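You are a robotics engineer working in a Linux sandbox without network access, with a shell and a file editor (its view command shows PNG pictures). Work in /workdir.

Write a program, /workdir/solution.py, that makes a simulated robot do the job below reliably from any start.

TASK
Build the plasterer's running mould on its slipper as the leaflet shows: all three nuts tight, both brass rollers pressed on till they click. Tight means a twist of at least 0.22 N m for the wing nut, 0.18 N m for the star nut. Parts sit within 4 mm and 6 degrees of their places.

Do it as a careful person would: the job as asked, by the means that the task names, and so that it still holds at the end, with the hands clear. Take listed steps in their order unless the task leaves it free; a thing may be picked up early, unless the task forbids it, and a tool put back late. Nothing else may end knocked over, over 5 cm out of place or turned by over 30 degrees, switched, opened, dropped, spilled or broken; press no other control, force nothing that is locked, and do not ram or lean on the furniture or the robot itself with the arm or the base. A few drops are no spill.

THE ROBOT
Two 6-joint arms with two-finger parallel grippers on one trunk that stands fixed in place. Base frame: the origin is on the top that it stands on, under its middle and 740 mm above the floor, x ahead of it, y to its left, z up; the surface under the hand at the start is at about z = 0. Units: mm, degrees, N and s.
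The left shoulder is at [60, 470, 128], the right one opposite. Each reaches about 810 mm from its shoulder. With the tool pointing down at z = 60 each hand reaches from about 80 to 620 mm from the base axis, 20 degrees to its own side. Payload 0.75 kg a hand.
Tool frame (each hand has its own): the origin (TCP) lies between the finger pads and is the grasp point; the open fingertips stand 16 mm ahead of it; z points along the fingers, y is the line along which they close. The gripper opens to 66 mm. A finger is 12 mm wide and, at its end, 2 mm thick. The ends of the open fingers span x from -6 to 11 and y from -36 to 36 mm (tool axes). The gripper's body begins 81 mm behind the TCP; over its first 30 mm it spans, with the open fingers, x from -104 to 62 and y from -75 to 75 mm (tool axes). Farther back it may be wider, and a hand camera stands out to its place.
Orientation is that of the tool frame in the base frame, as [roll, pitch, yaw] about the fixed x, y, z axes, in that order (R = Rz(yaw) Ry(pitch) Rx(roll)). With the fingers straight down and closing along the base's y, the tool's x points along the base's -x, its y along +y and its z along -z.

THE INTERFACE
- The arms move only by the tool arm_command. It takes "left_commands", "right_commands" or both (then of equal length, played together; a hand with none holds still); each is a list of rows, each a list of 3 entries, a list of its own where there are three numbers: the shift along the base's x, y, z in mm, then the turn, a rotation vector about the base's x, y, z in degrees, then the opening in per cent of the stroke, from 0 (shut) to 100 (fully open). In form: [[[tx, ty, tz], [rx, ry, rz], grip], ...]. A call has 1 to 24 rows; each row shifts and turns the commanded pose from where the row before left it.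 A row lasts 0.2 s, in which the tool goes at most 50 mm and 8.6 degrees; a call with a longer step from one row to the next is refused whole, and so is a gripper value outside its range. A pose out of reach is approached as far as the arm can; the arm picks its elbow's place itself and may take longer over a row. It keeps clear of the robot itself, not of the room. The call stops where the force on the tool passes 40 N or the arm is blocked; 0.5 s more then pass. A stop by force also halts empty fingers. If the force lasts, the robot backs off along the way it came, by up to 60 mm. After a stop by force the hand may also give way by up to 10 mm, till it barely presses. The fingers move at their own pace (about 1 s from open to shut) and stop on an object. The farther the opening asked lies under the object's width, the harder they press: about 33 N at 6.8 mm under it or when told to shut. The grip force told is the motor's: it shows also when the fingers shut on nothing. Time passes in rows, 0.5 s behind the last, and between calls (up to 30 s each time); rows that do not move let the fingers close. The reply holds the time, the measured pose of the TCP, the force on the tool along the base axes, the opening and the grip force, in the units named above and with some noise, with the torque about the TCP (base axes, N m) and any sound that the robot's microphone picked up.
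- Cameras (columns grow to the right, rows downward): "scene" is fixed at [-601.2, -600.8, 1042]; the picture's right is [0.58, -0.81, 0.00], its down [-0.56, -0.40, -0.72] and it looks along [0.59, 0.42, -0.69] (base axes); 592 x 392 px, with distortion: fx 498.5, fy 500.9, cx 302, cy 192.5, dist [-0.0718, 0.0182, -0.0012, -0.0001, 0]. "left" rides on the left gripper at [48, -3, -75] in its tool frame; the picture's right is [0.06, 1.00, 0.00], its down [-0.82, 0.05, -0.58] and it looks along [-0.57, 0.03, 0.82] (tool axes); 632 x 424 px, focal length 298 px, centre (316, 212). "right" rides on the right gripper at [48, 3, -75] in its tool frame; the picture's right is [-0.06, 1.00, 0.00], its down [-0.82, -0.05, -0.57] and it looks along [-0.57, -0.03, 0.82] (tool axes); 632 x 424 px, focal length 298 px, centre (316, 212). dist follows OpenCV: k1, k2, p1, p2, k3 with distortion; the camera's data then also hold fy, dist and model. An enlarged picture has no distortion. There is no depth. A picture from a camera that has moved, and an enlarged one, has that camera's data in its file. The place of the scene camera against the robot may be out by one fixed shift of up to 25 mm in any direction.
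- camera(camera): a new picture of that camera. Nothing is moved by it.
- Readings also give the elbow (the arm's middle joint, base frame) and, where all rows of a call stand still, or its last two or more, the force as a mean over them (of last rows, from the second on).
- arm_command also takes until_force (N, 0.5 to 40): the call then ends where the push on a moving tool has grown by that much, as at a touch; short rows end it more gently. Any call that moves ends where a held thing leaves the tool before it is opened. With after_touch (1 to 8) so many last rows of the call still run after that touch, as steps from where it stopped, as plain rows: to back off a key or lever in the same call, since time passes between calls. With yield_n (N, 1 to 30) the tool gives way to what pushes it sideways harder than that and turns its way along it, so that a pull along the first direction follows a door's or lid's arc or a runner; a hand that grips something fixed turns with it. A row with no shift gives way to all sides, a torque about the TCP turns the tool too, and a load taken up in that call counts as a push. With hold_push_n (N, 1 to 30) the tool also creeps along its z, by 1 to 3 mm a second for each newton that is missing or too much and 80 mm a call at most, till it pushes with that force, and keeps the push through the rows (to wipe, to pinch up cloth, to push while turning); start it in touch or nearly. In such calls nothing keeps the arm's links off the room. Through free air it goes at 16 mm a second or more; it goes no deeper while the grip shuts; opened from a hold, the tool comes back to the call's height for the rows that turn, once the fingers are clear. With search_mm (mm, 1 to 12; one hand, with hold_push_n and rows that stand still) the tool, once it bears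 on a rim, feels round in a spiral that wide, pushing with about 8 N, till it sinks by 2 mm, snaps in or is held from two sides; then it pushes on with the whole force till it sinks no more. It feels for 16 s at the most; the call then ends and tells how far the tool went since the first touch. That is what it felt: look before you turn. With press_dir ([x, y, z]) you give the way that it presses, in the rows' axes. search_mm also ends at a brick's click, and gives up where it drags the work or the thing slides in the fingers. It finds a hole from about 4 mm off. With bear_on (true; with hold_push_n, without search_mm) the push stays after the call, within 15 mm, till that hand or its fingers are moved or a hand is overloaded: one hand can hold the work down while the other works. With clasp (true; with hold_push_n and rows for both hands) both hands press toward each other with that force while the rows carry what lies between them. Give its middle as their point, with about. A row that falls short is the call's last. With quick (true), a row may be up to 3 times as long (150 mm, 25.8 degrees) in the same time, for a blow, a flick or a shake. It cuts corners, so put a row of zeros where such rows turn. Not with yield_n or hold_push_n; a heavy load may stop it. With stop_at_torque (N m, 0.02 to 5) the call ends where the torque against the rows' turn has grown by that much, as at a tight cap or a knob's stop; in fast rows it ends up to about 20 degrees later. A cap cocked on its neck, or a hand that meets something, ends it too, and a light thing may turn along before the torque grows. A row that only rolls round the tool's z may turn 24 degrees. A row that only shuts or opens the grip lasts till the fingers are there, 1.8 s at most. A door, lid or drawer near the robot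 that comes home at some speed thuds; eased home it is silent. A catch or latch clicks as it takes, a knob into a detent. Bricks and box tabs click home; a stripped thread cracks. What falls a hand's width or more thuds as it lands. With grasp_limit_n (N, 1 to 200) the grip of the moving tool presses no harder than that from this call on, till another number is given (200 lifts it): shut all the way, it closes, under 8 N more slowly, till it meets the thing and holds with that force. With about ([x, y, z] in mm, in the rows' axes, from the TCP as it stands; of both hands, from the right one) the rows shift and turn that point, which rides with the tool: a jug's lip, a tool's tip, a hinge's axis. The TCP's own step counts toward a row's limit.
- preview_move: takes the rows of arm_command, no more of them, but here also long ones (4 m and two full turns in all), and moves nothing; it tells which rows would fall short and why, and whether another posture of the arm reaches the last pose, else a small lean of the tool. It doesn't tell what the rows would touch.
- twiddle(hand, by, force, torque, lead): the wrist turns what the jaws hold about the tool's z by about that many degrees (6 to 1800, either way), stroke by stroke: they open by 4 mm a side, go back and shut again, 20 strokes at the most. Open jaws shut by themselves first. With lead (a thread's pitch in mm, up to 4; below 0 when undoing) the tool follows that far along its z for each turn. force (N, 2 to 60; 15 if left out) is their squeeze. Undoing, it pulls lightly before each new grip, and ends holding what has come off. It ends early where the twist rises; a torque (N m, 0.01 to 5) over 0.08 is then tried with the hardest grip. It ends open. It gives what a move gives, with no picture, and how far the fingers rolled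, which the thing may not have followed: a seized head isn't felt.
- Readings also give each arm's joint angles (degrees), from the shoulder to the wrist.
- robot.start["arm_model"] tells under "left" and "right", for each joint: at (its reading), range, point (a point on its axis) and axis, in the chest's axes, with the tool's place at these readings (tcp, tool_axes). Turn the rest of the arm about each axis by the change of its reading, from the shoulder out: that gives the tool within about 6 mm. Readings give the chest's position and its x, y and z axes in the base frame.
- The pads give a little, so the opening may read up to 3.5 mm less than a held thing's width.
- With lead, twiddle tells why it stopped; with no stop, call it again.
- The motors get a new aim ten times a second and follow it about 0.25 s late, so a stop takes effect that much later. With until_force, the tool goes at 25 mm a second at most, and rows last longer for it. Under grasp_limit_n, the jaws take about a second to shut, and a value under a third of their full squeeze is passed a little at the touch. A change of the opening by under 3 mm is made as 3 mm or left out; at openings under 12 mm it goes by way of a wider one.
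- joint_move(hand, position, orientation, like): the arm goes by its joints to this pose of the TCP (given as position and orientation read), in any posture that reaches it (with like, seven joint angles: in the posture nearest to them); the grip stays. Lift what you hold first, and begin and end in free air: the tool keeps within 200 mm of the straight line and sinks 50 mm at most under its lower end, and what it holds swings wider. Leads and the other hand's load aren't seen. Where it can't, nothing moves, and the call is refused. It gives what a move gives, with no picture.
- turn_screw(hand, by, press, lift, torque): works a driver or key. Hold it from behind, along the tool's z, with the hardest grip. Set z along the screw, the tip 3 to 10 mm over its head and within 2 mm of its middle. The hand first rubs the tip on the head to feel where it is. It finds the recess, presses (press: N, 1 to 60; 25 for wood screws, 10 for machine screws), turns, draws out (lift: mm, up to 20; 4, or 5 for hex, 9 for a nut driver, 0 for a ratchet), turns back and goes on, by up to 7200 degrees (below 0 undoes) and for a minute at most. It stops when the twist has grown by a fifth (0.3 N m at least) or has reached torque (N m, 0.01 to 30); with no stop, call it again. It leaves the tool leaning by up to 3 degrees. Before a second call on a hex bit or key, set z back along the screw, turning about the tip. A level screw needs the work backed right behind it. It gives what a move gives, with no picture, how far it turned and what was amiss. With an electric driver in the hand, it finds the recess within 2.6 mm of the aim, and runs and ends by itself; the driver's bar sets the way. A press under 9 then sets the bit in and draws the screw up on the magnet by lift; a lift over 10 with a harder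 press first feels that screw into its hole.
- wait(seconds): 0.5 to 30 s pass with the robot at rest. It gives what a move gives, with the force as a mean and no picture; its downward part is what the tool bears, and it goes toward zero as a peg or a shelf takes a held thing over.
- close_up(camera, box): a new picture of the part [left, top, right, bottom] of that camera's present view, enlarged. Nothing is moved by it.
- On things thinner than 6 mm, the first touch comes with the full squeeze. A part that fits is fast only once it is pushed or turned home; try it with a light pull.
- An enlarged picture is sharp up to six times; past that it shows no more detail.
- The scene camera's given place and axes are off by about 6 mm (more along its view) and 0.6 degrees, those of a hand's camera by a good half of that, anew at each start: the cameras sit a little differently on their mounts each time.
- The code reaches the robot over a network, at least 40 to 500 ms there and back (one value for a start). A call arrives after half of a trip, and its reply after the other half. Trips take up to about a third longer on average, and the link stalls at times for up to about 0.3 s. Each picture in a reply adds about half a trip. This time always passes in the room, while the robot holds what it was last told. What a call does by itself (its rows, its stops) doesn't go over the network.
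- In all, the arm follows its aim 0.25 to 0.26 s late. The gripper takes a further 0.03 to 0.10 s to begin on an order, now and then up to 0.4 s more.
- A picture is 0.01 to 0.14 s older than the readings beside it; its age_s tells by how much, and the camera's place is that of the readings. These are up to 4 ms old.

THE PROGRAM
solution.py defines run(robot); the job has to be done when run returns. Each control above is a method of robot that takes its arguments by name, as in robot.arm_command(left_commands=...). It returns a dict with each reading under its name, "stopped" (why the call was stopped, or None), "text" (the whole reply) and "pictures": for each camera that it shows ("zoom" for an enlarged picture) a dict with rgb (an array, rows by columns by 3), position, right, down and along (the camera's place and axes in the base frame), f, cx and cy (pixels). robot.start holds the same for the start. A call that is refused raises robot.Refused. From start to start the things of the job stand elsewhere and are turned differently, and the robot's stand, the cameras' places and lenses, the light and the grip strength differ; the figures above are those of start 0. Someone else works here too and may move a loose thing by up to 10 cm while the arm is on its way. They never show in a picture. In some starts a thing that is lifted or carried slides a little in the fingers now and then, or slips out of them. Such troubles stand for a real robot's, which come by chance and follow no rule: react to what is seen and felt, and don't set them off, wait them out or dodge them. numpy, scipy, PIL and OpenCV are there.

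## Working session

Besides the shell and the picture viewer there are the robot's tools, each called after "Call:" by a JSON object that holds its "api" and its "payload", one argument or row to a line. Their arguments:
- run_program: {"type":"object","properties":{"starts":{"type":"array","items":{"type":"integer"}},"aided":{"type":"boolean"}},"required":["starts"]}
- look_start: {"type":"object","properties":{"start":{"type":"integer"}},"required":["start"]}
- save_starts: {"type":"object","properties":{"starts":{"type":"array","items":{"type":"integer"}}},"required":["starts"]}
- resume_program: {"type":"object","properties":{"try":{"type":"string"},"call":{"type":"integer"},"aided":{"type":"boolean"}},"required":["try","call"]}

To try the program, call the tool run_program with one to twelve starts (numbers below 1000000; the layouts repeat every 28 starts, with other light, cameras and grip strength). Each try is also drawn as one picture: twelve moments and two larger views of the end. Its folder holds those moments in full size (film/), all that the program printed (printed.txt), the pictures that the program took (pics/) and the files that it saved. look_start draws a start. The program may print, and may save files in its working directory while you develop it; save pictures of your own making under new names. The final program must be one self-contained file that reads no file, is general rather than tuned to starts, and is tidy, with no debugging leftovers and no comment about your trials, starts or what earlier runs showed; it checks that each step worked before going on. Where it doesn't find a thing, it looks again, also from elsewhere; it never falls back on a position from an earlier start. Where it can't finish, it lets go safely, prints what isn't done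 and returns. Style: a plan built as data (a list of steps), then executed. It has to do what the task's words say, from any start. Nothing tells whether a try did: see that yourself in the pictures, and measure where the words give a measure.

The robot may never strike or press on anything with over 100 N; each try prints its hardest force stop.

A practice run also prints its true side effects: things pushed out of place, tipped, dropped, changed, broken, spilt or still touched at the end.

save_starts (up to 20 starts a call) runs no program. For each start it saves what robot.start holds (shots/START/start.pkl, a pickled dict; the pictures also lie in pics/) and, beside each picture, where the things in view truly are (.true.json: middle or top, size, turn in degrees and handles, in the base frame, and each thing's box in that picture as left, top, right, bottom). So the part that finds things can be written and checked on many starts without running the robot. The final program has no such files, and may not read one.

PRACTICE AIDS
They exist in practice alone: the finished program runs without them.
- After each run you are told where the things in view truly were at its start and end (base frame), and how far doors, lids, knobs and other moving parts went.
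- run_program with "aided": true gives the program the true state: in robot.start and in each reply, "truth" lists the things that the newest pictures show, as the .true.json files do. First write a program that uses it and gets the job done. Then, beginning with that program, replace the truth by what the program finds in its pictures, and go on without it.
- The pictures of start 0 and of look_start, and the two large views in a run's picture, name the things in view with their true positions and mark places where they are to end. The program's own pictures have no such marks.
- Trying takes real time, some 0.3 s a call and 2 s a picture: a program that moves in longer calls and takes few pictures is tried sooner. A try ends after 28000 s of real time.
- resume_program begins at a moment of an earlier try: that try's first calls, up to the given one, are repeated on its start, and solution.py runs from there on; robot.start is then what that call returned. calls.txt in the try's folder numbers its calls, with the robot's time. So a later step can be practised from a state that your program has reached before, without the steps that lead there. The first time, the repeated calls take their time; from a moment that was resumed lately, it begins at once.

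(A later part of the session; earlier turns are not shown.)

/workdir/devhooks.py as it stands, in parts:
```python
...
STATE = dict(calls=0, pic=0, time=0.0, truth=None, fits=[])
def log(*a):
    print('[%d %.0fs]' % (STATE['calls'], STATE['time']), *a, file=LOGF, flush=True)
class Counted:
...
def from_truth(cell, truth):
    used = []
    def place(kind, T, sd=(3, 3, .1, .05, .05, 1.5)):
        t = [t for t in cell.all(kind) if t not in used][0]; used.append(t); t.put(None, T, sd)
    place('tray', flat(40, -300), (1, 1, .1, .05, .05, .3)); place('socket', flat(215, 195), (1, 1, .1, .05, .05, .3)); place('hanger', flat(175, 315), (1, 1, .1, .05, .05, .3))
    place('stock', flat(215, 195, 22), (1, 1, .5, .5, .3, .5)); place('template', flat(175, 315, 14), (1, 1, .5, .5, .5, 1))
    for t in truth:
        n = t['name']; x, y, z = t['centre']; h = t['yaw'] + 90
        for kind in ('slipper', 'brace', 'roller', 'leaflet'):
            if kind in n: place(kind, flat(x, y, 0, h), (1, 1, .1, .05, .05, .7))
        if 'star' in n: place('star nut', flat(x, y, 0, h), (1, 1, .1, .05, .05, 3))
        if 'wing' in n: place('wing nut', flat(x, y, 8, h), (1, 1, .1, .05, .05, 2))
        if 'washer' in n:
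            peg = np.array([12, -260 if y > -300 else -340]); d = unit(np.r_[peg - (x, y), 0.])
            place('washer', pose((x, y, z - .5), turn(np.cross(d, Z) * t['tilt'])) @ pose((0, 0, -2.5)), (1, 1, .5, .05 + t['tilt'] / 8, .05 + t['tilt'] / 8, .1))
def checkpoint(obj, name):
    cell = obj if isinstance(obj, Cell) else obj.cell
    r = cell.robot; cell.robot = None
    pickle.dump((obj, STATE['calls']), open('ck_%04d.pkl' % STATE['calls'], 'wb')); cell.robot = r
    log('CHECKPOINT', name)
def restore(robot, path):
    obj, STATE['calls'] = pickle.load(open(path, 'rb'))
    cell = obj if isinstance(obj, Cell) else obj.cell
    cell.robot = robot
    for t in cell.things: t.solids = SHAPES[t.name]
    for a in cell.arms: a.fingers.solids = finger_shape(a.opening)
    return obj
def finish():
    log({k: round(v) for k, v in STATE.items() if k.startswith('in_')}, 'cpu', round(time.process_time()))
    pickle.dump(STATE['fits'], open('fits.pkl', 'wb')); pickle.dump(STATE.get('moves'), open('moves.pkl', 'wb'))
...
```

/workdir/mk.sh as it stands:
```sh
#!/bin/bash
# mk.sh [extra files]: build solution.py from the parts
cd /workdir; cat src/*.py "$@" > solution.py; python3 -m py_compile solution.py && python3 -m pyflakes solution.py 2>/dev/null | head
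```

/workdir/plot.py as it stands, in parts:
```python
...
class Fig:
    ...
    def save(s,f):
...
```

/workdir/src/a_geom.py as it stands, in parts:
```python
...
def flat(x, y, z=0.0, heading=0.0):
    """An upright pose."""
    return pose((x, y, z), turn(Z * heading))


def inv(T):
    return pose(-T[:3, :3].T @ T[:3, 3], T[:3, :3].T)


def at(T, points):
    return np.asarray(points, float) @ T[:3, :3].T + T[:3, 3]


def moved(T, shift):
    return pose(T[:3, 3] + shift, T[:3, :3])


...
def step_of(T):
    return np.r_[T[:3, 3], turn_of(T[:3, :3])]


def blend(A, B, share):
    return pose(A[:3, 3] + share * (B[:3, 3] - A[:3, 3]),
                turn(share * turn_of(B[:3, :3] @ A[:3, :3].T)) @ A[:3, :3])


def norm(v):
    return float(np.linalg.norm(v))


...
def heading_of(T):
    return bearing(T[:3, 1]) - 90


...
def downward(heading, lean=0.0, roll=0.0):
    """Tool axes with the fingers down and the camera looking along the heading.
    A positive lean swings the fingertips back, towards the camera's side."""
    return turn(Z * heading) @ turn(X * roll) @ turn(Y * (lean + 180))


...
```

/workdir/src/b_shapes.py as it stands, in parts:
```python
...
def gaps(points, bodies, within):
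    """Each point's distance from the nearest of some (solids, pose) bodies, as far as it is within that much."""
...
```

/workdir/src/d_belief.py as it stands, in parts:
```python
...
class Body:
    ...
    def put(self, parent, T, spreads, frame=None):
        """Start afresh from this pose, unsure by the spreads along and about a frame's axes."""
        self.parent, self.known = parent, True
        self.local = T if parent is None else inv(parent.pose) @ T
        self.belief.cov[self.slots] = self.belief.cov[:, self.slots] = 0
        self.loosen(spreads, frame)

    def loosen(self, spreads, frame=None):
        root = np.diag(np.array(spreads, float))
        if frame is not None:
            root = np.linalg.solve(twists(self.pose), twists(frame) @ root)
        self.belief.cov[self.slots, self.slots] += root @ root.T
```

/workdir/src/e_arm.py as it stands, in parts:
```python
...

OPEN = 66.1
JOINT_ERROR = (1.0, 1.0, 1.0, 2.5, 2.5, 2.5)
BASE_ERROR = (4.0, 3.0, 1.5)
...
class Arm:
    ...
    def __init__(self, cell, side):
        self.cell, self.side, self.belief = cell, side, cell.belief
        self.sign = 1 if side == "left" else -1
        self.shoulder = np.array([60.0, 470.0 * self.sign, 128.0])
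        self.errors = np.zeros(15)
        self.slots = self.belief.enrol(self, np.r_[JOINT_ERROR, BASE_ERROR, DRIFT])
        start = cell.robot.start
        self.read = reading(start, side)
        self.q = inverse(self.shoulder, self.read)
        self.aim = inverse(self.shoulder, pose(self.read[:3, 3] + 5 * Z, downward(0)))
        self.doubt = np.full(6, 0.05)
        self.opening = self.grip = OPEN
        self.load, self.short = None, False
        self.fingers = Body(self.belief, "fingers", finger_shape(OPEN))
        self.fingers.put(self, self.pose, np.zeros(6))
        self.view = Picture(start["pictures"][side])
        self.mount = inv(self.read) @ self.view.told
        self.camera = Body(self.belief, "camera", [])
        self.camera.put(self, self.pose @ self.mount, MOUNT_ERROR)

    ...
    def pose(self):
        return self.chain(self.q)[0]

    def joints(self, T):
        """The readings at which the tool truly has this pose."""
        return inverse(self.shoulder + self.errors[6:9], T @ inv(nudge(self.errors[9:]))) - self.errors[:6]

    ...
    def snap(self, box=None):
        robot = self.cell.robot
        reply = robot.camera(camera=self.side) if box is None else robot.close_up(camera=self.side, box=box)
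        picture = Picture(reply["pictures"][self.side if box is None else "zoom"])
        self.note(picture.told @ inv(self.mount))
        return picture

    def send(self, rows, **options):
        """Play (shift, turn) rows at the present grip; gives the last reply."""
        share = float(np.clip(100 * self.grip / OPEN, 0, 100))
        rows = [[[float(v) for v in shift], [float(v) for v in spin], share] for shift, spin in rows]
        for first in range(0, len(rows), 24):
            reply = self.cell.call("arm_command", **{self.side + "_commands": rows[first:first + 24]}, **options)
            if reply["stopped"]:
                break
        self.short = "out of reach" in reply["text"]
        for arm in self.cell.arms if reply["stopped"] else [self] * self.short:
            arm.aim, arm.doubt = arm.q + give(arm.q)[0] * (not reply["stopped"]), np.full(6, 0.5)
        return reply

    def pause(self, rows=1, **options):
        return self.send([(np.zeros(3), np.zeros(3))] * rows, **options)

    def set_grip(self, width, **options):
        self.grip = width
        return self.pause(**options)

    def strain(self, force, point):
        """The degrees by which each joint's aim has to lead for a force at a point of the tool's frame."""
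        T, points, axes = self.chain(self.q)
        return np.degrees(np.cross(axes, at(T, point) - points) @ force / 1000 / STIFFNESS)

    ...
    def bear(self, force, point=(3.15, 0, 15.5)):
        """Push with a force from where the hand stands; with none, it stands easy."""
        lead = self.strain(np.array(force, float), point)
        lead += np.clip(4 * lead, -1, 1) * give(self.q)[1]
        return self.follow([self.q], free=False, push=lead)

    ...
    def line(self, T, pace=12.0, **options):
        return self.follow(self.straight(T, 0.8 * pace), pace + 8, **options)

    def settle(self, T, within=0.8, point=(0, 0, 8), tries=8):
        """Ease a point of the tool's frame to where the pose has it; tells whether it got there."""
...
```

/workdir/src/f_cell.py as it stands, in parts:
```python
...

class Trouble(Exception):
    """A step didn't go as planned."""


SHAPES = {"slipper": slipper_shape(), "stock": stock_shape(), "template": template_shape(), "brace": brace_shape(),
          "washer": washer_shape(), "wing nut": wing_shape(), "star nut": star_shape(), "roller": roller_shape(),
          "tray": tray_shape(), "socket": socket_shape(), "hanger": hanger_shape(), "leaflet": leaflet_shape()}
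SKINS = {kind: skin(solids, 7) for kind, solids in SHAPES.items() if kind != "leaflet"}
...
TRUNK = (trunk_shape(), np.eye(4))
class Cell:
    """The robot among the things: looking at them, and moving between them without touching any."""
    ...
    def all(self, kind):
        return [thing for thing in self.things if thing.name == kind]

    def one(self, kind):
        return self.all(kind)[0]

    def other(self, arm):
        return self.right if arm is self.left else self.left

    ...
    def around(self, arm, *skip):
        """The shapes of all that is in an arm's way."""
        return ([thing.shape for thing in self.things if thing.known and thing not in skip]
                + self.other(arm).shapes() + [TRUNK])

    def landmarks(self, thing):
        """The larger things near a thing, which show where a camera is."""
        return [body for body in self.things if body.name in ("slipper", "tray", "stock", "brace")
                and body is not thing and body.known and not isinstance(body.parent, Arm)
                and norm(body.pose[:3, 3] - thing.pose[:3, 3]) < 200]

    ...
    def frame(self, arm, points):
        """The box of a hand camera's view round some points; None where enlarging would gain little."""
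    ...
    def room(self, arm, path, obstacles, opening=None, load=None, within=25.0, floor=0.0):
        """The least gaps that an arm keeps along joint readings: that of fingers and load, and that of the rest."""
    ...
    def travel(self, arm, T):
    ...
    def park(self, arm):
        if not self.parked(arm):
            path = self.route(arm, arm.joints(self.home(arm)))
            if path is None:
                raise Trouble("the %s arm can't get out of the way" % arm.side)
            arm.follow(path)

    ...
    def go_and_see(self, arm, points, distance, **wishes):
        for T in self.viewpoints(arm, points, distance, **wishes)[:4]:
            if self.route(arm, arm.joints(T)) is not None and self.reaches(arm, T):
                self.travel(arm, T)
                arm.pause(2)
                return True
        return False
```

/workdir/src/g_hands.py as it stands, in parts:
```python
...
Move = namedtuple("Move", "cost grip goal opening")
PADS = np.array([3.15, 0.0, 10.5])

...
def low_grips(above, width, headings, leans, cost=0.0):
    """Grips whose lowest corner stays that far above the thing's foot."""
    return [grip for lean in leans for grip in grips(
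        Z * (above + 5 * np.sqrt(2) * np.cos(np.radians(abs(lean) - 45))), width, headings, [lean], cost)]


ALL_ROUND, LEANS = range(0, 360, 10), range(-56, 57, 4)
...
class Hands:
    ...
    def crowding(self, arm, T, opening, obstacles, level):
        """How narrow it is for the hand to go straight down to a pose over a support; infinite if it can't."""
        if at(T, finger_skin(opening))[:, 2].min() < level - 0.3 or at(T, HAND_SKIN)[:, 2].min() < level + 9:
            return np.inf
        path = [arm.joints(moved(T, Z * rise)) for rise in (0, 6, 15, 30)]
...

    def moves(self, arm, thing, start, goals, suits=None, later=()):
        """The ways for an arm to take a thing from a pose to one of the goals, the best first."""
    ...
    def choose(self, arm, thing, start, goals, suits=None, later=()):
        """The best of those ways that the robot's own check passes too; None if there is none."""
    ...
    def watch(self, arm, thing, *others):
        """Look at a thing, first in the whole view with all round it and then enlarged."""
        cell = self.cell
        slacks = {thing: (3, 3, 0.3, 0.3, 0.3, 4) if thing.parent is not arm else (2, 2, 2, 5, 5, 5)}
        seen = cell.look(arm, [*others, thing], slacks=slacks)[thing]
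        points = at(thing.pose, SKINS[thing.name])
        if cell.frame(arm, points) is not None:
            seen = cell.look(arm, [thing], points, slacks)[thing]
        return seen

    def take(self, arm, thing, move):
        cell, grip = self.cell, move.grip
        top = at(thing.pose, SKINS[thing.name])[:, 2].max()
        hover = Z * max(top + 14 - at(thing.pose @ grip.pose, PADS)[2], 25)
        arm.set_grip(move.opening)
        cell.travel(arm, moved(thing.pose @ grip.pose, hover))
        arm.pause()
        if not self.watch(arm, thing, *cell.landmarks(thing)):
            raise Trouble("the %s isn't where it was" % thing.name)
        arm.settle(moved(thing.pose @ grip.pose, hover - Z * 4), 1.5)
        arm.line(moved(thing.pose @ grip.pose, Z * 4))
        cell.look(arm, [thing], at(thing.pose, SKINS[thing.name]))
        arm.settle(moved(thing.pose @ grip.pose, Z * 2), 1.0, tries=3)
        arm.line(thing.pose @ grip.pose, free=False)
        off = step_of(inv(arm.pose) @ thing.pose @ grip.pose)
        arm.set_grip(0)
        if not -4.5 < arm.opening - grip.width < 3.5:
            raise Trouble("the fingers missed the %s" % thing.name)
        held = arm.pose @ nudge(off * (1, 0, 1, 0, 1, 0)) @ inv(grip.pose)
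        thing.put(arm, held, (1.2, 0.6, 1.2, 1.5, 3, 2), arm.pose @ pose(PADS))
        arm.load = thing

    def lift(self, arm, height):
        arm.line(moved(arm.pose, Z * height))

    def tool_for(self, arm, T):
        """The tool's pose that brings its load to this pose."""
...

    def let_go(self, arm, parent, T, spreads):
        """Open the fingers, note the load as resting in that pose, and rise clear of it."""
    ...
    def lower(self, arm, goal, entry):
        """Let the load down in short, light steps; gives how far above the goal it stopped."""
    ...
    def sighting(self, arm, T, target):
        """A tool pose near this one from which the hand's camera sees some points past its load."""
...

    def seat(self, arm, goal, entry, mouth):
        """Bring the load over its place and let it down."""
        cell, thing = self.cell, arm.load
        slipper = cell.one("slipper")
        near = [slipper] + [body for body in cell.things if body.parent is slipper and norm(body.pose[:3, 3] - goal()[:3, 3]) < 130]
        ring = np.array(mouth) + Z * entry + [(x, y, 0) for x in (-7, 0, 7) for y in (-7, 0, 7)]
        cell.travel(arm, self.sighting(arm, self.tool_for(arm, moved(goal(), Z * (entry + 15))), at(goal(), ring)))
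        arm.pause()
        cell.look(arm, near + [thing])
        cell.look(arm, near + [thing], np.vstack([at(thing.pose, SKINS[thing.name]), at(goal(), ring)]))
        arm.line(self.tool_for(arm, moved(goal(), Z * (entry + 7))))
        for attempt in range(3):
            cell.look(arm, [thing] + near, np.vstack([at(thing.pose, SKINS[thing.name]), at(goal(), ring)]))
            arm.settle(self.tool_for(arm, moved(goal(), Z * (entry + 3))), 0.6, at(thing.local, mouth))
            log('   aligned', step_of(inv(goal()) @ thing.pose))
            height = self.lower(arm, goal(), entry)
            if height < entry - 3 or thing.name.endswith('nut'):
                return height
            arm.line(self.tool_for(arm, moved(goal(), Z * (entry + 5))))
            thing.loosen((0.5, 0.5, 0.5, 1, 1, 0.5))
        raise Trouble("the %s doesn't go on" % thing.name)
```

```bash
cd /workdir && python3 - <<'P'
import re
s=open('src/g_hands.py').read()
a=s.index('    def seat(self, arm, goal, entry, mouth):')
s=s[:a]+'''    def put(self, arm, parent, local, entry=0.0, mouth=(0, 0, 0)):
        """Bring the load to a pose on a thing or on the bench, and let go of it there.
        It starts to go onto a pin or into a hole at the height of entry, with the point that is its mouth."""
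        cell, thing = self.cell, arm.load

        def goal(height=0.0):
            return moved(local if parent is None else parent.pose @ local, Z * height)

        def ring():
            return at(goal(entry), np.array(mouth) + [(x, y, 0) for x in (-7, 0, 7) for y in (-7, 0, 7)])

        def look(things, enlarged=True):
            points = np.vstack([at(thing.pose, SKINS[thing.name]), ring()]) if enlarged else None
            return cell.look(arm, things, points, {thing: SLID, parent: NUDGED})

        near = [body for body in cell.things if parent is not None and (
            body is parent or body.parent is parent and norm(body.pose[:3, 3] - goal()[:3, 3]) < 150)]
        cell.travel(arm, self.sighting(arm, self.tool_for(arm, goal(entry + 15)), ring()))
        arm.pause()
        look(near + [thing], False)
        look(near + [thing])
        arm.line(self.tool_for(arm, goal(entry + 7)))
        for _ in range(3):
            look([thing] + near)
            arm.settle(self.tool_for(arm, goal(entry + 3)), 0.6 if entry else 1.0, at(thing.local, mouth))
            log('   aligned', step_of(inv(goal()) @ thing.pose))
            if self.lower(arm, goal(), entry) < max(entry - 3, 3.5):
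                return self.let_go(arm, parent, goal(), (0.4, 0.4, 1.5, 0.5, 0.5, 1.5) if entry else (1, 1, 0.1, 0.1, 0.1, 2))
            arm.line(self.tool_for(arm, goal(entry + 5)))
            thing.loosen((0.5, 0.5, 0.5, 1, 1, 0.5))
        raise Trouble("the %s doesn't go on" % thing.name)
'''
s=s.replace('''        slacks = {thing: (3, 3, 0.3, 0.3, 0.3, 4) if thing.parent is not arm else (2, 2, 2, 5, 5, 5)}
''','''        slacks = {thing: SLID if thing.parent is arm else NUDGED}
''')
s=s.replace('''PADS = np.array''','''SLID, NUDGED = (2, 2, 2, 5, 5, 5), (3, 3, 0.3, 0.3, 0.3, 4)
PADS = np.array''')
s=s.replace('''        arm.load = thing
''','''        arm.load, arm.clamp = thing, arm.opening
''')
open('src/g_hands.py','w').write(s)
s=open('src/e_arm.py').read()
s=s.replace('''        self.load, self.short = None, False
''','''        self.load, self.clamp, self.short = None, 0.0, False
''')
s=s.replace('''np.full(6, 0.5)
        return reply
''','''np.full(6, 0.5)
        if self.load is not None and (self.opening < 0.6 * self.clamp - 1 or "left the tool" in str(reply["stopped"])):
            thing, self.load = self.load, None
            thing.lose()
            raise Trouble("the %s slipped out of the fingers" % thing.name)
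        return reply
''')
s=s.replace('''OPEN = 66.1
''','''class Trouble(Exception):
    """A step didn't go as planned."""


OPEN = 66.1
''')
open('src/e_arm.py','w').write(s)
s=open('src/f_cell.py').read()
s=s.replace('''class Trouble(Exception):
    """A step didn't go as planned."""


''','')
open('src/f_cell.py','w').write(s)
s=open('src/d_belief.py').read()
s=s.replace('''    def loosen(self''','''    def lose(self):
        """Keep its pose only as a hint of where to look for it."""
        self.put(None, self.pose, np.zeros(6))
        self.known = False

    def loosen(self''')
open('src/d_belief.py','w').write(s)
P
cat > src/j_job.py <<'P'


# ---------------------------------------------------------------- the job

Seat = namedtuple("Seat", "pose entry mouth turns")
Thread = namedtuple("Thread", "bottom pitch height ahead opening width torque")
STOCK_TOP = 146.5
THREADS = {"wing nut": Thread(bottom=39.0, pitch=1.25, height=20.5, ahead=66, opening=52, width=15, torque=0.5),
           "star nut": Thread(bottom=148.0, pitch=1.25, height=33.0, ahead=0, opening=46, width=31, torque=0.4)}
SYMMETRY = {"washer": 10, "roller": 10, "wing nut": 180, "star nut": 60}


def seat_of(kind, sign):
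    """Where a part goes on the slipper, on its left (+1) or right (-1); for a nut, where its thread takes."""
    return {"stock": Seat(flat(0, 0, 22), 18.0, (0, 0, -18), [0]),
            "brace": Seat(flat(42, 65.8 * sign, 22, 90 + 90 * sign), 31.0, (0, -41, 0), [0]),
            "washer": Seat(flat(42, 107 * sign, 34), 19.0, (0, 0, 0), ALL_ROUND),
            "wing nut": Seat(flat(42, 107 * sign, 46.5), 6.5, (0, 0, 0), ALL_ROUND),
            "template": Seat(flat(0, 0, 22), 16.5, (12, 0, 123.5), [0]),
            "star nut": Seat(flat(12, 0, 155), 7.0, (0, 0, 0), ALL_ROUND),
            "roller": Seat(flat(-50, 115 * sign, 26), 8.5, (0, 0, 0), ALL_ROUND)}[kind]


class Job(Hands):
    """The steps that the plan is made of."""

    def __init__(self, cell):
        super().__init__(cell)
        self.slipper, self.fitted = cell.one("slipper"), {}

    def loose(self, kind):
        return [thing for thing in self.cell.all(kind) if thing not in self.fitted.values()]

    def grab(self, arm, thing, move):
        self.cell.park(self.cell.other(arm))
        self.take(arm, thing, move)
        self.lift(arm, {"stock": 40, "template": 25}.get(thing.name, 30))
        self.watch(arm, thing)
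        log('in hand', thing.name, arm.opening, step_of(inv(move.grip.pose) @ inv(thing.local)))

    def rests(self, thing, arm):
        """Free spots to put a thing down at for another grip, the handiest first: (parent, x, y, z)."""
        spots = [(self.slipper, -10, 76 * arm.sign, 22)]
        if thing.name in SYMMETRY and ("stock", 1) in self.fitted:
            spots = [(self.slipper, 42, 0, STOCK_TOP)]
        bench = [(None, x, y * arm.sign, 0) for x in range(200, 381, 30) for y in range(200, 381, 30)]
        others = [body.shape for body in self.cell.things if body.known and body is not thing]
        bench = [spot for spot in bench if gaps(np.array([spot[1:]], float), others, 80)[0] > 40 + np.abs(SKINS[thing.name][:, :2]).max()]
        return spots + sorted(bench, key=lambda spot: np.hypot(spot[1] - 280, abs(spot[2]) - 260))[:2]

    def shift(self, arm, things, goals):
        """Have either arm put one of the things where this arm can bring it to one of the goals from."""
        cell, period = self.cell, SYMMETRY.get(things[0].name, 360)
        for parent, *spot in self.rests(things[0], arm):
            base = np.eye(4) if parent is None else parent.pose
            rated = {heading: self.moves(arm, things[0], base @ flat(*spot, heading), goals)
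                     for heading in range(0, period, 180 if period == 360 else 30)}
            rated = {heading: moves[0].cost for heading, moves in rated.items() if moves}
            poses = [base @ flat(*spot, a) for heading, cost in rated.items() if cost < min(rated.values()) + 0.6
                     for a in range(heading, 360, period)]
            for porter in (arm, cell.other(arm)) if poses else ():
                thing, move = self.best(porter, things, poses)
                if move is not None:
                    log('shift', porter.side, thing.name, spot, 'cost', move.cost, step_of(move.grip.pose), move.opening)
                    self.grab(porter, thing, move)
                    self.put(porter, parent, inv(base) @ move.goal)
                    self.watch(porter, thing, *cell.landmarks(thing))
                    return thing
        raise Trouble("neither hand can get at the %s" % things[0].name)

    def best(self, arm, things, goals):
        options = [(thing, self.choose(arm, thing, thing.pose, goals)) for thing in things]
        return min(options, key=lambda option: np.inf if option[1] is None else option[1].cost)

    def goals(self, kind, arm):
        seat = seat_of(kind, arm.sign)
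        return [self.slipper.pose @ seat.pose @ flat(0, 0, 0, a) for a in seat.turns]

    # ---- the steps

    def centre(self, kind, arm):
        """Draw the slipper to where each arm reaches its own half and both reach the middle."""
        cell, slipper = self.cell, self.slipper
        others = [body.shape for body in cell.things if body.known and body is not slipper] + [TRUNK]
        rated = []
        for x in range(196, 217, 4):
            for y in range(-20, 17, 4):
                for heading in (-6, -3, 0, 3, 6):
                    goal = flat(x, y, 0, heading)
                    points = np.vstack([at(blend(slipper.pose, goal, share), SKINS[kind][::3]) for share in (0.5, 1)])
                    cost = ((x - 208) / 8) ** 2 + ((y + 3) / 10) ** 2 + (heading / 4) ** 2
                    rated.append((cost + (16 - gaps(points, others, 16).min()) ** 2 / 12, len(rated), goal))
        goal = min(rated)[2]
        log('centre', step_of(goal), min(rated)[0])
        off = step_of(inv(goal) @ slipper.pose)
        if norm(off[:2]) < 6 and abs(off[5]) < 3:
            return
        for hand in (arm, cell.other(arm)):
            move = self.choose(hand, slipper, slipper.pose, [goal])
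            if move is not None:
                break
        else:
            raise Trouble("neither hand can get at the slipper")
        cell.park(cell.other(hand))
        self.take(hand, slipper, move)
        for _ in range(2):
            hand.line(self.tool_for(hand, goal), pace=8, free=False)
            hand.pause()
            slipper.loosen((1, 1, 0.3, 0.3, 0.3, 4))
            cell.look(hand, [slipper])
        self.let_go(hand, None, flat(*slipper.pose[:2, 3], 0, heading_of(slipper.pose)), (2, 2, 0.1, 0.05, 0.05, 2))
        self.lift(hand, 40)
        self.watch(hand, slipper)
        log('slipper', step_of(slipper.pose))

    def hand_over(self, kind, arm):
        """Put a part where this arm can take it, unless one is there already."""
        goals = self.goals(kind, arm)
        if self.best(arm, self.loose(kind), goals)[1] is None:
            self.shift(arm, self.loose(kind), goals)

    def fit(self, kind, arm):
        """Put a part in its place on this arm's side."""
        slipper, seat = self.slipper, seat_of(kind, arm.sign)
        thing, move = self.best(arm, self.loose(kind), self.goals(kind, arm))
        if move is None:
            thing = self.shift(arm, self.loose(kind), self.goals(kind, arm))
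            thing, move = self.best(arm, [thing], self.goals(kind, arm))
        if move is None:
            raise Trouble("the %s hand can't get at the %s" % (arm.side, kind))
        log('move', kind, 'cost', move.cost, step_of(move.grip.pose), move.opening)
        local = seat.pose @ flat(0, 0, 0, heading_of(inv(slipper.pose @ seat.pose) @ move.goal))
        self.grab(arm, thing, move)
        self.put(arm, slipper, local, seat.entry, seat.mouth)
        slipper.loosen((0.5, 0.5, 0, 0, 0, 0.3))
        seen = self.watch(arm, thing, slipper)
        off = step_of(inv(local) @ thing.local)
        log('seated', kind, seen, off)
        thing.put(slipper, slipper.pose @ local @ flat(0, 0, 0, off[5] * (kind in THREADS)), (0.3, 0.3, 0.3, 0.2, 0.2, 0.5))
        self.fitted[kind, arm.sign] = thing

    def touch(self, arm, spot, force):
        """Bear down with the shut fingertips at a tool pose in the slipper's frame."""
        cell, slipper = self.cell, self.slipper
        arm.set_grip(0)
        cell.travel(arm, moved(slipper.pose @ spot, Z * 22))
        arm.pause()
        self.watch(arm, slipper)
        arm.settle(moved(slipper.pose @ spot, Z * 4), 1.0, FINGERTIPS)
        arm.line(moved(slipper.pose @ spot, -Z * 1.5), free=False)
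        return arm.bear(-Z * force)

    def window(self, arm, nut, T, opening):
        """The longest run of readings through which the last joint turns the open hand clear of everything."""
        q, obstacles, runs = arm.joints(T), self.cell.around(arm, nut), [[]]
        for roll in range(-166, 167, 4):
            if (self.cell.room(arm, [np.r_[q[:5], roll]], obstacles, opening, within=10) > (1, 6)).all():
                runs[-1].append(roll)
            else:
                runs.append([])
        run = max(runs, key=len)
        if len(run) * 4 <= SYMMETRY[nut.name] + 8:
            raise Trouble("there is no room to turn the %s" % nut.name)
        return run[0], run[-1]

    def tighten(self, kind, arm):
        """Screw a nut down stroke by stroke and draw it tight, while the other hand holds the slipper."""
        cell, slipper, helper = self.cell, self.slipper, self.cell.other(arm)
        nut, thread = self.fitted[kind, arm.sign], THREADS[kind]
        self.touch(helper, flat(-12, 105 * helper.sign, 22) @ low_grips(0, 0, [90 * helper.sign], [25])[0].pose, HOLD)

        def grip(height):
            return slipper.pose @ pose(np.r_[nut.local[:2, 3], height + thread.height], downward(heading_of(nut.local) + thread.ahead))

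        def start():
            T = grip(nut.local[2, 3])
            roll = arm.joints(T)[5]
            return T @ flat(0, 0, 0, first + (roll - first) % SYMMETRY[kind] - roll)

        first, last = self.window(arm, nut, grip(thread.bottom), thread.opening)
        log('window', first, last)
        arm.set_grip(thread.opening)
        cell.travel(arm, moved(start(), Z * 25))
        arm.pause()
        self.watch(arm, nut, slipper)
        arm.settle(moved(start(), Z * 15), 1.0)
        snug, twist = False, 0.0
        for stroke in range(30):
            arm.settle(start(), 1.2, tries=3)
            arm.bear(0 * Z)
            arm.set_grip(0)
            before = arm.q[5]
            log('stroke', stroke, 'grip', arm.opening, 'q6 %.0f' % before, 'nut', nut.local[:3, 3], 'S', step_of(slipper.pose)[[0, 1, 5]])
            if not snug and arm.roll(last - arm.q[5], 12, stop_at_torque=0.12)["stopped"]:
                snug = True
                helper.bear(-Z * HOLD)
            if snug:
                arm.bear(-4 * Z)
            while snug and twist < thread.torque and arm.q[5] < last:
                arm.roll(4)
                twist = arm.pause(2)[arm.side + "_torque"][2]
                log('   q6 %.0f twist %.2f' % (arm.q[5], twist), arm.opening)
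            turned = arm.q[5] - before
            nut.local = moved(nut.local @ flat(0, 0, 0, -turned), -Z * thread.pitch * turned / 360)
            nut.loosen((0, 0, 0.2, 0, 0, 5 + 10 * snug))
            slipper.loosen((0.7, 0.7, 0, 0, 0, 0.3))
            arm.bear(0 * Z)
            arm.set_grip(thread.opening)
            if twist >= thread.torque:
                break
            arm.roll(arm.joints(start())[5] - arm.q[5])
            cell.look(arm, [slipper, nut], at(nut.pose, SKINS[kind]), {slipper: NUDGED, nut: (0, 0, 1, 0, 0, 25)})
            snug = snug and twist > 0.1
            if abs(arm.joints(start())[5] - arm.q[5]) > 20:
                arm.roll(arm.joints(start())[5] - arm.q[5])
        self.lift(arm, 35)
        self.lift(helper, 35)
        nut.loosen((0, 0, 1, 0, 0, 0))
        self.watch(arm, nut, slipper)
        log('tight', kind, twist, nut.local[:3, 3])

    def press(self, kind, arm):
        """Press a roller home on its pin with the fingertips."""
        roller, slipper = self.fitted[kind, arm.sign], self.slipper
        rated = [(grip.cost + self.strain(arm, slipper.pose @ spot) + self.crowding(
            arm, slipper.pose @ spot, 0, self.cell.around(arm, roller), 22), k, spot)
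            for k, grip in enumerate(low_grips(0, 0, range(0, 360, 30), [0]))
            for spot in [flat(*roller.local[:2, 3], roller.local[2, 3] + 18) @ grip.pose]]
        log('press', min(rated)[:2])
        self.touch(arm, min(rated)[2], 4)
        for force in (8, 12, 16, 20, 25, 30):
            reply = arm.bear(-Z * force)
            after = arm.pause(2)
            log('  force', force, after[arm.side + '_force'], at(inv(slipper.pose) @ arm.pose, FINGERTIPS), [k for k in reply if not k.startswith(('left', 'right'))])
            if "click" in reply["text"] + after["text"]:
                break
        self.lift(arm, 30)
        roller.loosen((0, 0, 3, 0, 0, 0))
        self.watch(arm, roller, slipper)
        log('pressed', step_of(roller.local))


HOLD = 12.0
FINGERTIPS = (3.15, 0, 15.5)

PLAN = [
    ("centre", "slipper", "left"),
    ("hand_over", "brace", "left"),
    ("fit", "stock", "left"),
    ("fit", "brace", "right"),
    ("fit", "brace", "left"),
    ("fit", "washer", "right"),
    ("fit", "washer", "left"),
    ("fit", "wing nut", "right"),
    ("tighten", "wing nut", "right"),
    ("fit", "wing nut", "left"),
    ("tighten", "wing nut", "left"),
    ("fit", "template", "left"),
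    ("fit", "star nut", "left"),
    ("tighten", "star nut", "left"),
    ("fit", "roller", "left"),
    ("press", "roller", "left"),
    ("fit", "roller", "right"),
    ("press", "roller", "right"),
]
P
cat > exp2.py <<'P'
def show(c,A,name,pts=None):
    p=A.snap(None if pts is None else c.frame(A,pts)); Image.fromarray(p.rgb).save('v_%04d_%s.jpg'%(STATE['calls'],name))
def run(robot):
    robot=Counted(robot);t0=time.time()
    if robot.start['time']>0:
        J=restore(robot,open('/workdir/resume.txt').read().strip());c=J.cell
    else:
        c=Cell(robot);from_truth(c,robot.start['truth']);J=Job(c);J.n=0;S=J.slipper
        for A in c.arms:
            c.go_and_see(A,at(S.pose,[[0,100*A.sign,22]]),260,slopes=(55,70),liking=lambda r:-r[0])
            c.look(A,[S]+[t for t in c.things if t is not S and t.name!='leaflet']);c.park(A)
    try:
        while J.n<len(PLAN):
            name,kind,side=PLAN[J.n];log('STEP',J.n,name,kind,side,'real %.0f'%(time.time()-t0))
            if J.n not in SKIP: getattr(J,name)(kind,getattr(c,side))
            J.n+=1;checkpoint(J,J.n)
        for A in c.arms: c.park(A)
    except Exception: log(traceback.format_exc());print(traceback.format_exc()[-300:])
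    finish();print('step',J.n,'real',time.time()-t0)
SKIP=(8,10)
P
./mk.sh devhooks.py exp2.py
```

```text
(no output)
```

Call:
{"api": "run_program", "payload": {
  "starts": [9,1],
  "aided": true
}}

```text
start 9: the program ran to its end; ended at 294 s after 197 calls; force stops 0; side effects: none; picture: runs/027_start9/film.png
truly, at the start (base frame, mm): mould slipper middle [137.0, -26.0, 27.0], turned -85.0 degrees; mould stock middle [215.0, 195.0, 83.0], turned -90.0 degrees; zinc template middle [161.0, 314.0, 89.0], turned -90.0 degrees; mould brace middle [144.0, -322.0, 48.0], turned -105.0 degrees; thick washer middle [47.0, -266.0, 11.0], turned -88.0 degrees; mould brace middle [226.0, -350.0, 48.0], turned -113.0 degrees; thick washer middle [12.0, -340.0, 21.0], turned -90.0 degrees; wing nut middle [82.0, -261.0, 20.0], turned -85.0 degrees; guide roller middle [31.0, 179.0, 9.0], turned -90.0 degrees; wing nut middle [65.0, -330.0, 20.0], turned -74.0 degrees; guide roller middle [127.0, 255.0, 9.0], turned -113.0 degrees; star nut middle [5.0, 329.0, 15.0], turned -76.0 degrees; masking tape roll middle [510.0, 450.0, 18.0], turned -90.0 degrees; leaflet middle [475.0, 11.0, 133.0], turned -85.0 degrees
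truly, at the end (base frame, mm): mould slipper middle [202.0, -3.0, 27.0], turned -89.0 degrees; mould stock middle [202.0, -3.0, 83.0], turned -89.0 degrees; zinc template middle [161.0, 314.0, 89.0], turned -90.0 degrees; mould brace middle [244.0, -69.0, 70.0], turned -89.0 degrees; thick washer middle [245.0, -109.0, 37.0], turned 172.0 degrees; mould brace middle [242.0, 64.0, 70.0], turned 91.0 degrees; thick washer middle [12.0, -340.0, 21.0], turned -90.0 degrees; wing nut middle [82.0, -261.0, 20.0], turned -85.0 degrees; guide roller middle [31.0, 179.0, 9.0], turned -90.0 degrees; wing nut middle [65.0, -330.0, 20.0], turned -74.0 degrees; guide roller middle [127.0, 255.0, 9.0], turned -113.0 degrees; star nut middle [5.0, 329.0, 15.0], turned -76.0 degrees; leaflet middle [475.0, 11.0, 133.0], turned -85.0 degrees; masking tape roll middle [510.0, 450.0, 18.0], turned -90.0 degrees
~~~~~~^^^^^^^^^^^^^^^^^^^^^^
  File "solution.py", line 1440, in fit
    thing = self.shift(arm, self.loose(kind), self.goals(kind, arm))
  File "solution.py", line 1382, in shift
    raise Trouble("neither hand can get at the %s" % things[0].name)
devmod.Trouble: neither hand can get at the washer

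step 6 real 464.6022319793701

start 1: the program ran to its end; ended at 879 s after 578 calls; force stops 0; side effects: none; picture: runs/027_start1/film.png
truly, at the start (base frame, mm): mould slipper middle [178.0, -1.0, 27.0], turned -110.0 degrees; mould stock middle [215.0, 195.0, 83.0], turned -90.0 degrees; zinc template middle [161.0, 314.0, 89.0], turned -90.0 degrees; mould brace middle [200.0, -229.0, 48.0], turned -96.0 degrees; thick washer middle [12.0, -260.0, 21.0], turned -90.0 degrees; mould brace middle [267.0, -263.0, 48.0], turned -102.0 degrees; thick washer middle [32.0, -313.0, 11.0], turned -97.0 degrees; wing nut middle [63.0, -256.0, 20.0], turned -81.0 degrees; guide roller middle [43.0, 166.0, 9.0], turned -100.0 degrees; wing nut middle [80.0, -323.0, 20.0], turned -96.0 degrees; guide roller middle [-36.0, 197.0, 9.0], turned -73.0 degrees; star nut middle [67.0, 316.0, 15.0], turned -119.0 degrees; masking tape roll middle [510.0, 450.0, 18.0], turned -90.0 degrees; leaflet middle [458.0, -152.0, 133.0], turned -78.0 degrees
truly, at the end (base frame, mm): mould slipper middle [205.0, -5.0, 27.0], turned -91.0 degrees; mould stock middle [205.0, -5.0, 83.0], turned -91.0 degrees; zinc template middle [189.0, -7.0, 98.0], turned -91.0 degrees; mould brace middle [246.0, -72.0, 70.0], turned -91.0 degrees; thick washer middle [249.0, 102.0, 37.0], turned -139.0 degrees; mould brace middle [248.0, 61.0, 70.0], turned 89.0 degrees; thick washer middle [245.0, -113.0, 37.0], turned -138.0 degrees; wing nut middle [245.0, -113.0, 58.0], turned -131.0 degrees; guide roller middle [157.0, 111.0, 31.0], turned -91.0 degrees; wing nut middle [249.0, 101.0, 58.0], turned 179.0 degrees; guide roller middle [-36.0, 197.0, 9.0], turned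 -73.0 degrees; star nut middle [217.0, -5.0, 164.0], turned -176.0 degrees; leaflet middle [458.0, -152.0, 133.0], turned -78.0 degrees
~~~~~~^^^^^^^^^^^^^^^^^^^^^^
  File "solution.py", line 1440, in fit
    thing = self.shift(arm, self.loose(kind), self.goals(kind, arm))
  File "solution.py", line 1382, in shift
    raise Trouble("neither hand can get at the %s" % things[0].name)
devmod.Trouble: neither hand can get at the roller

step 16 real 1590.8193151950836
```

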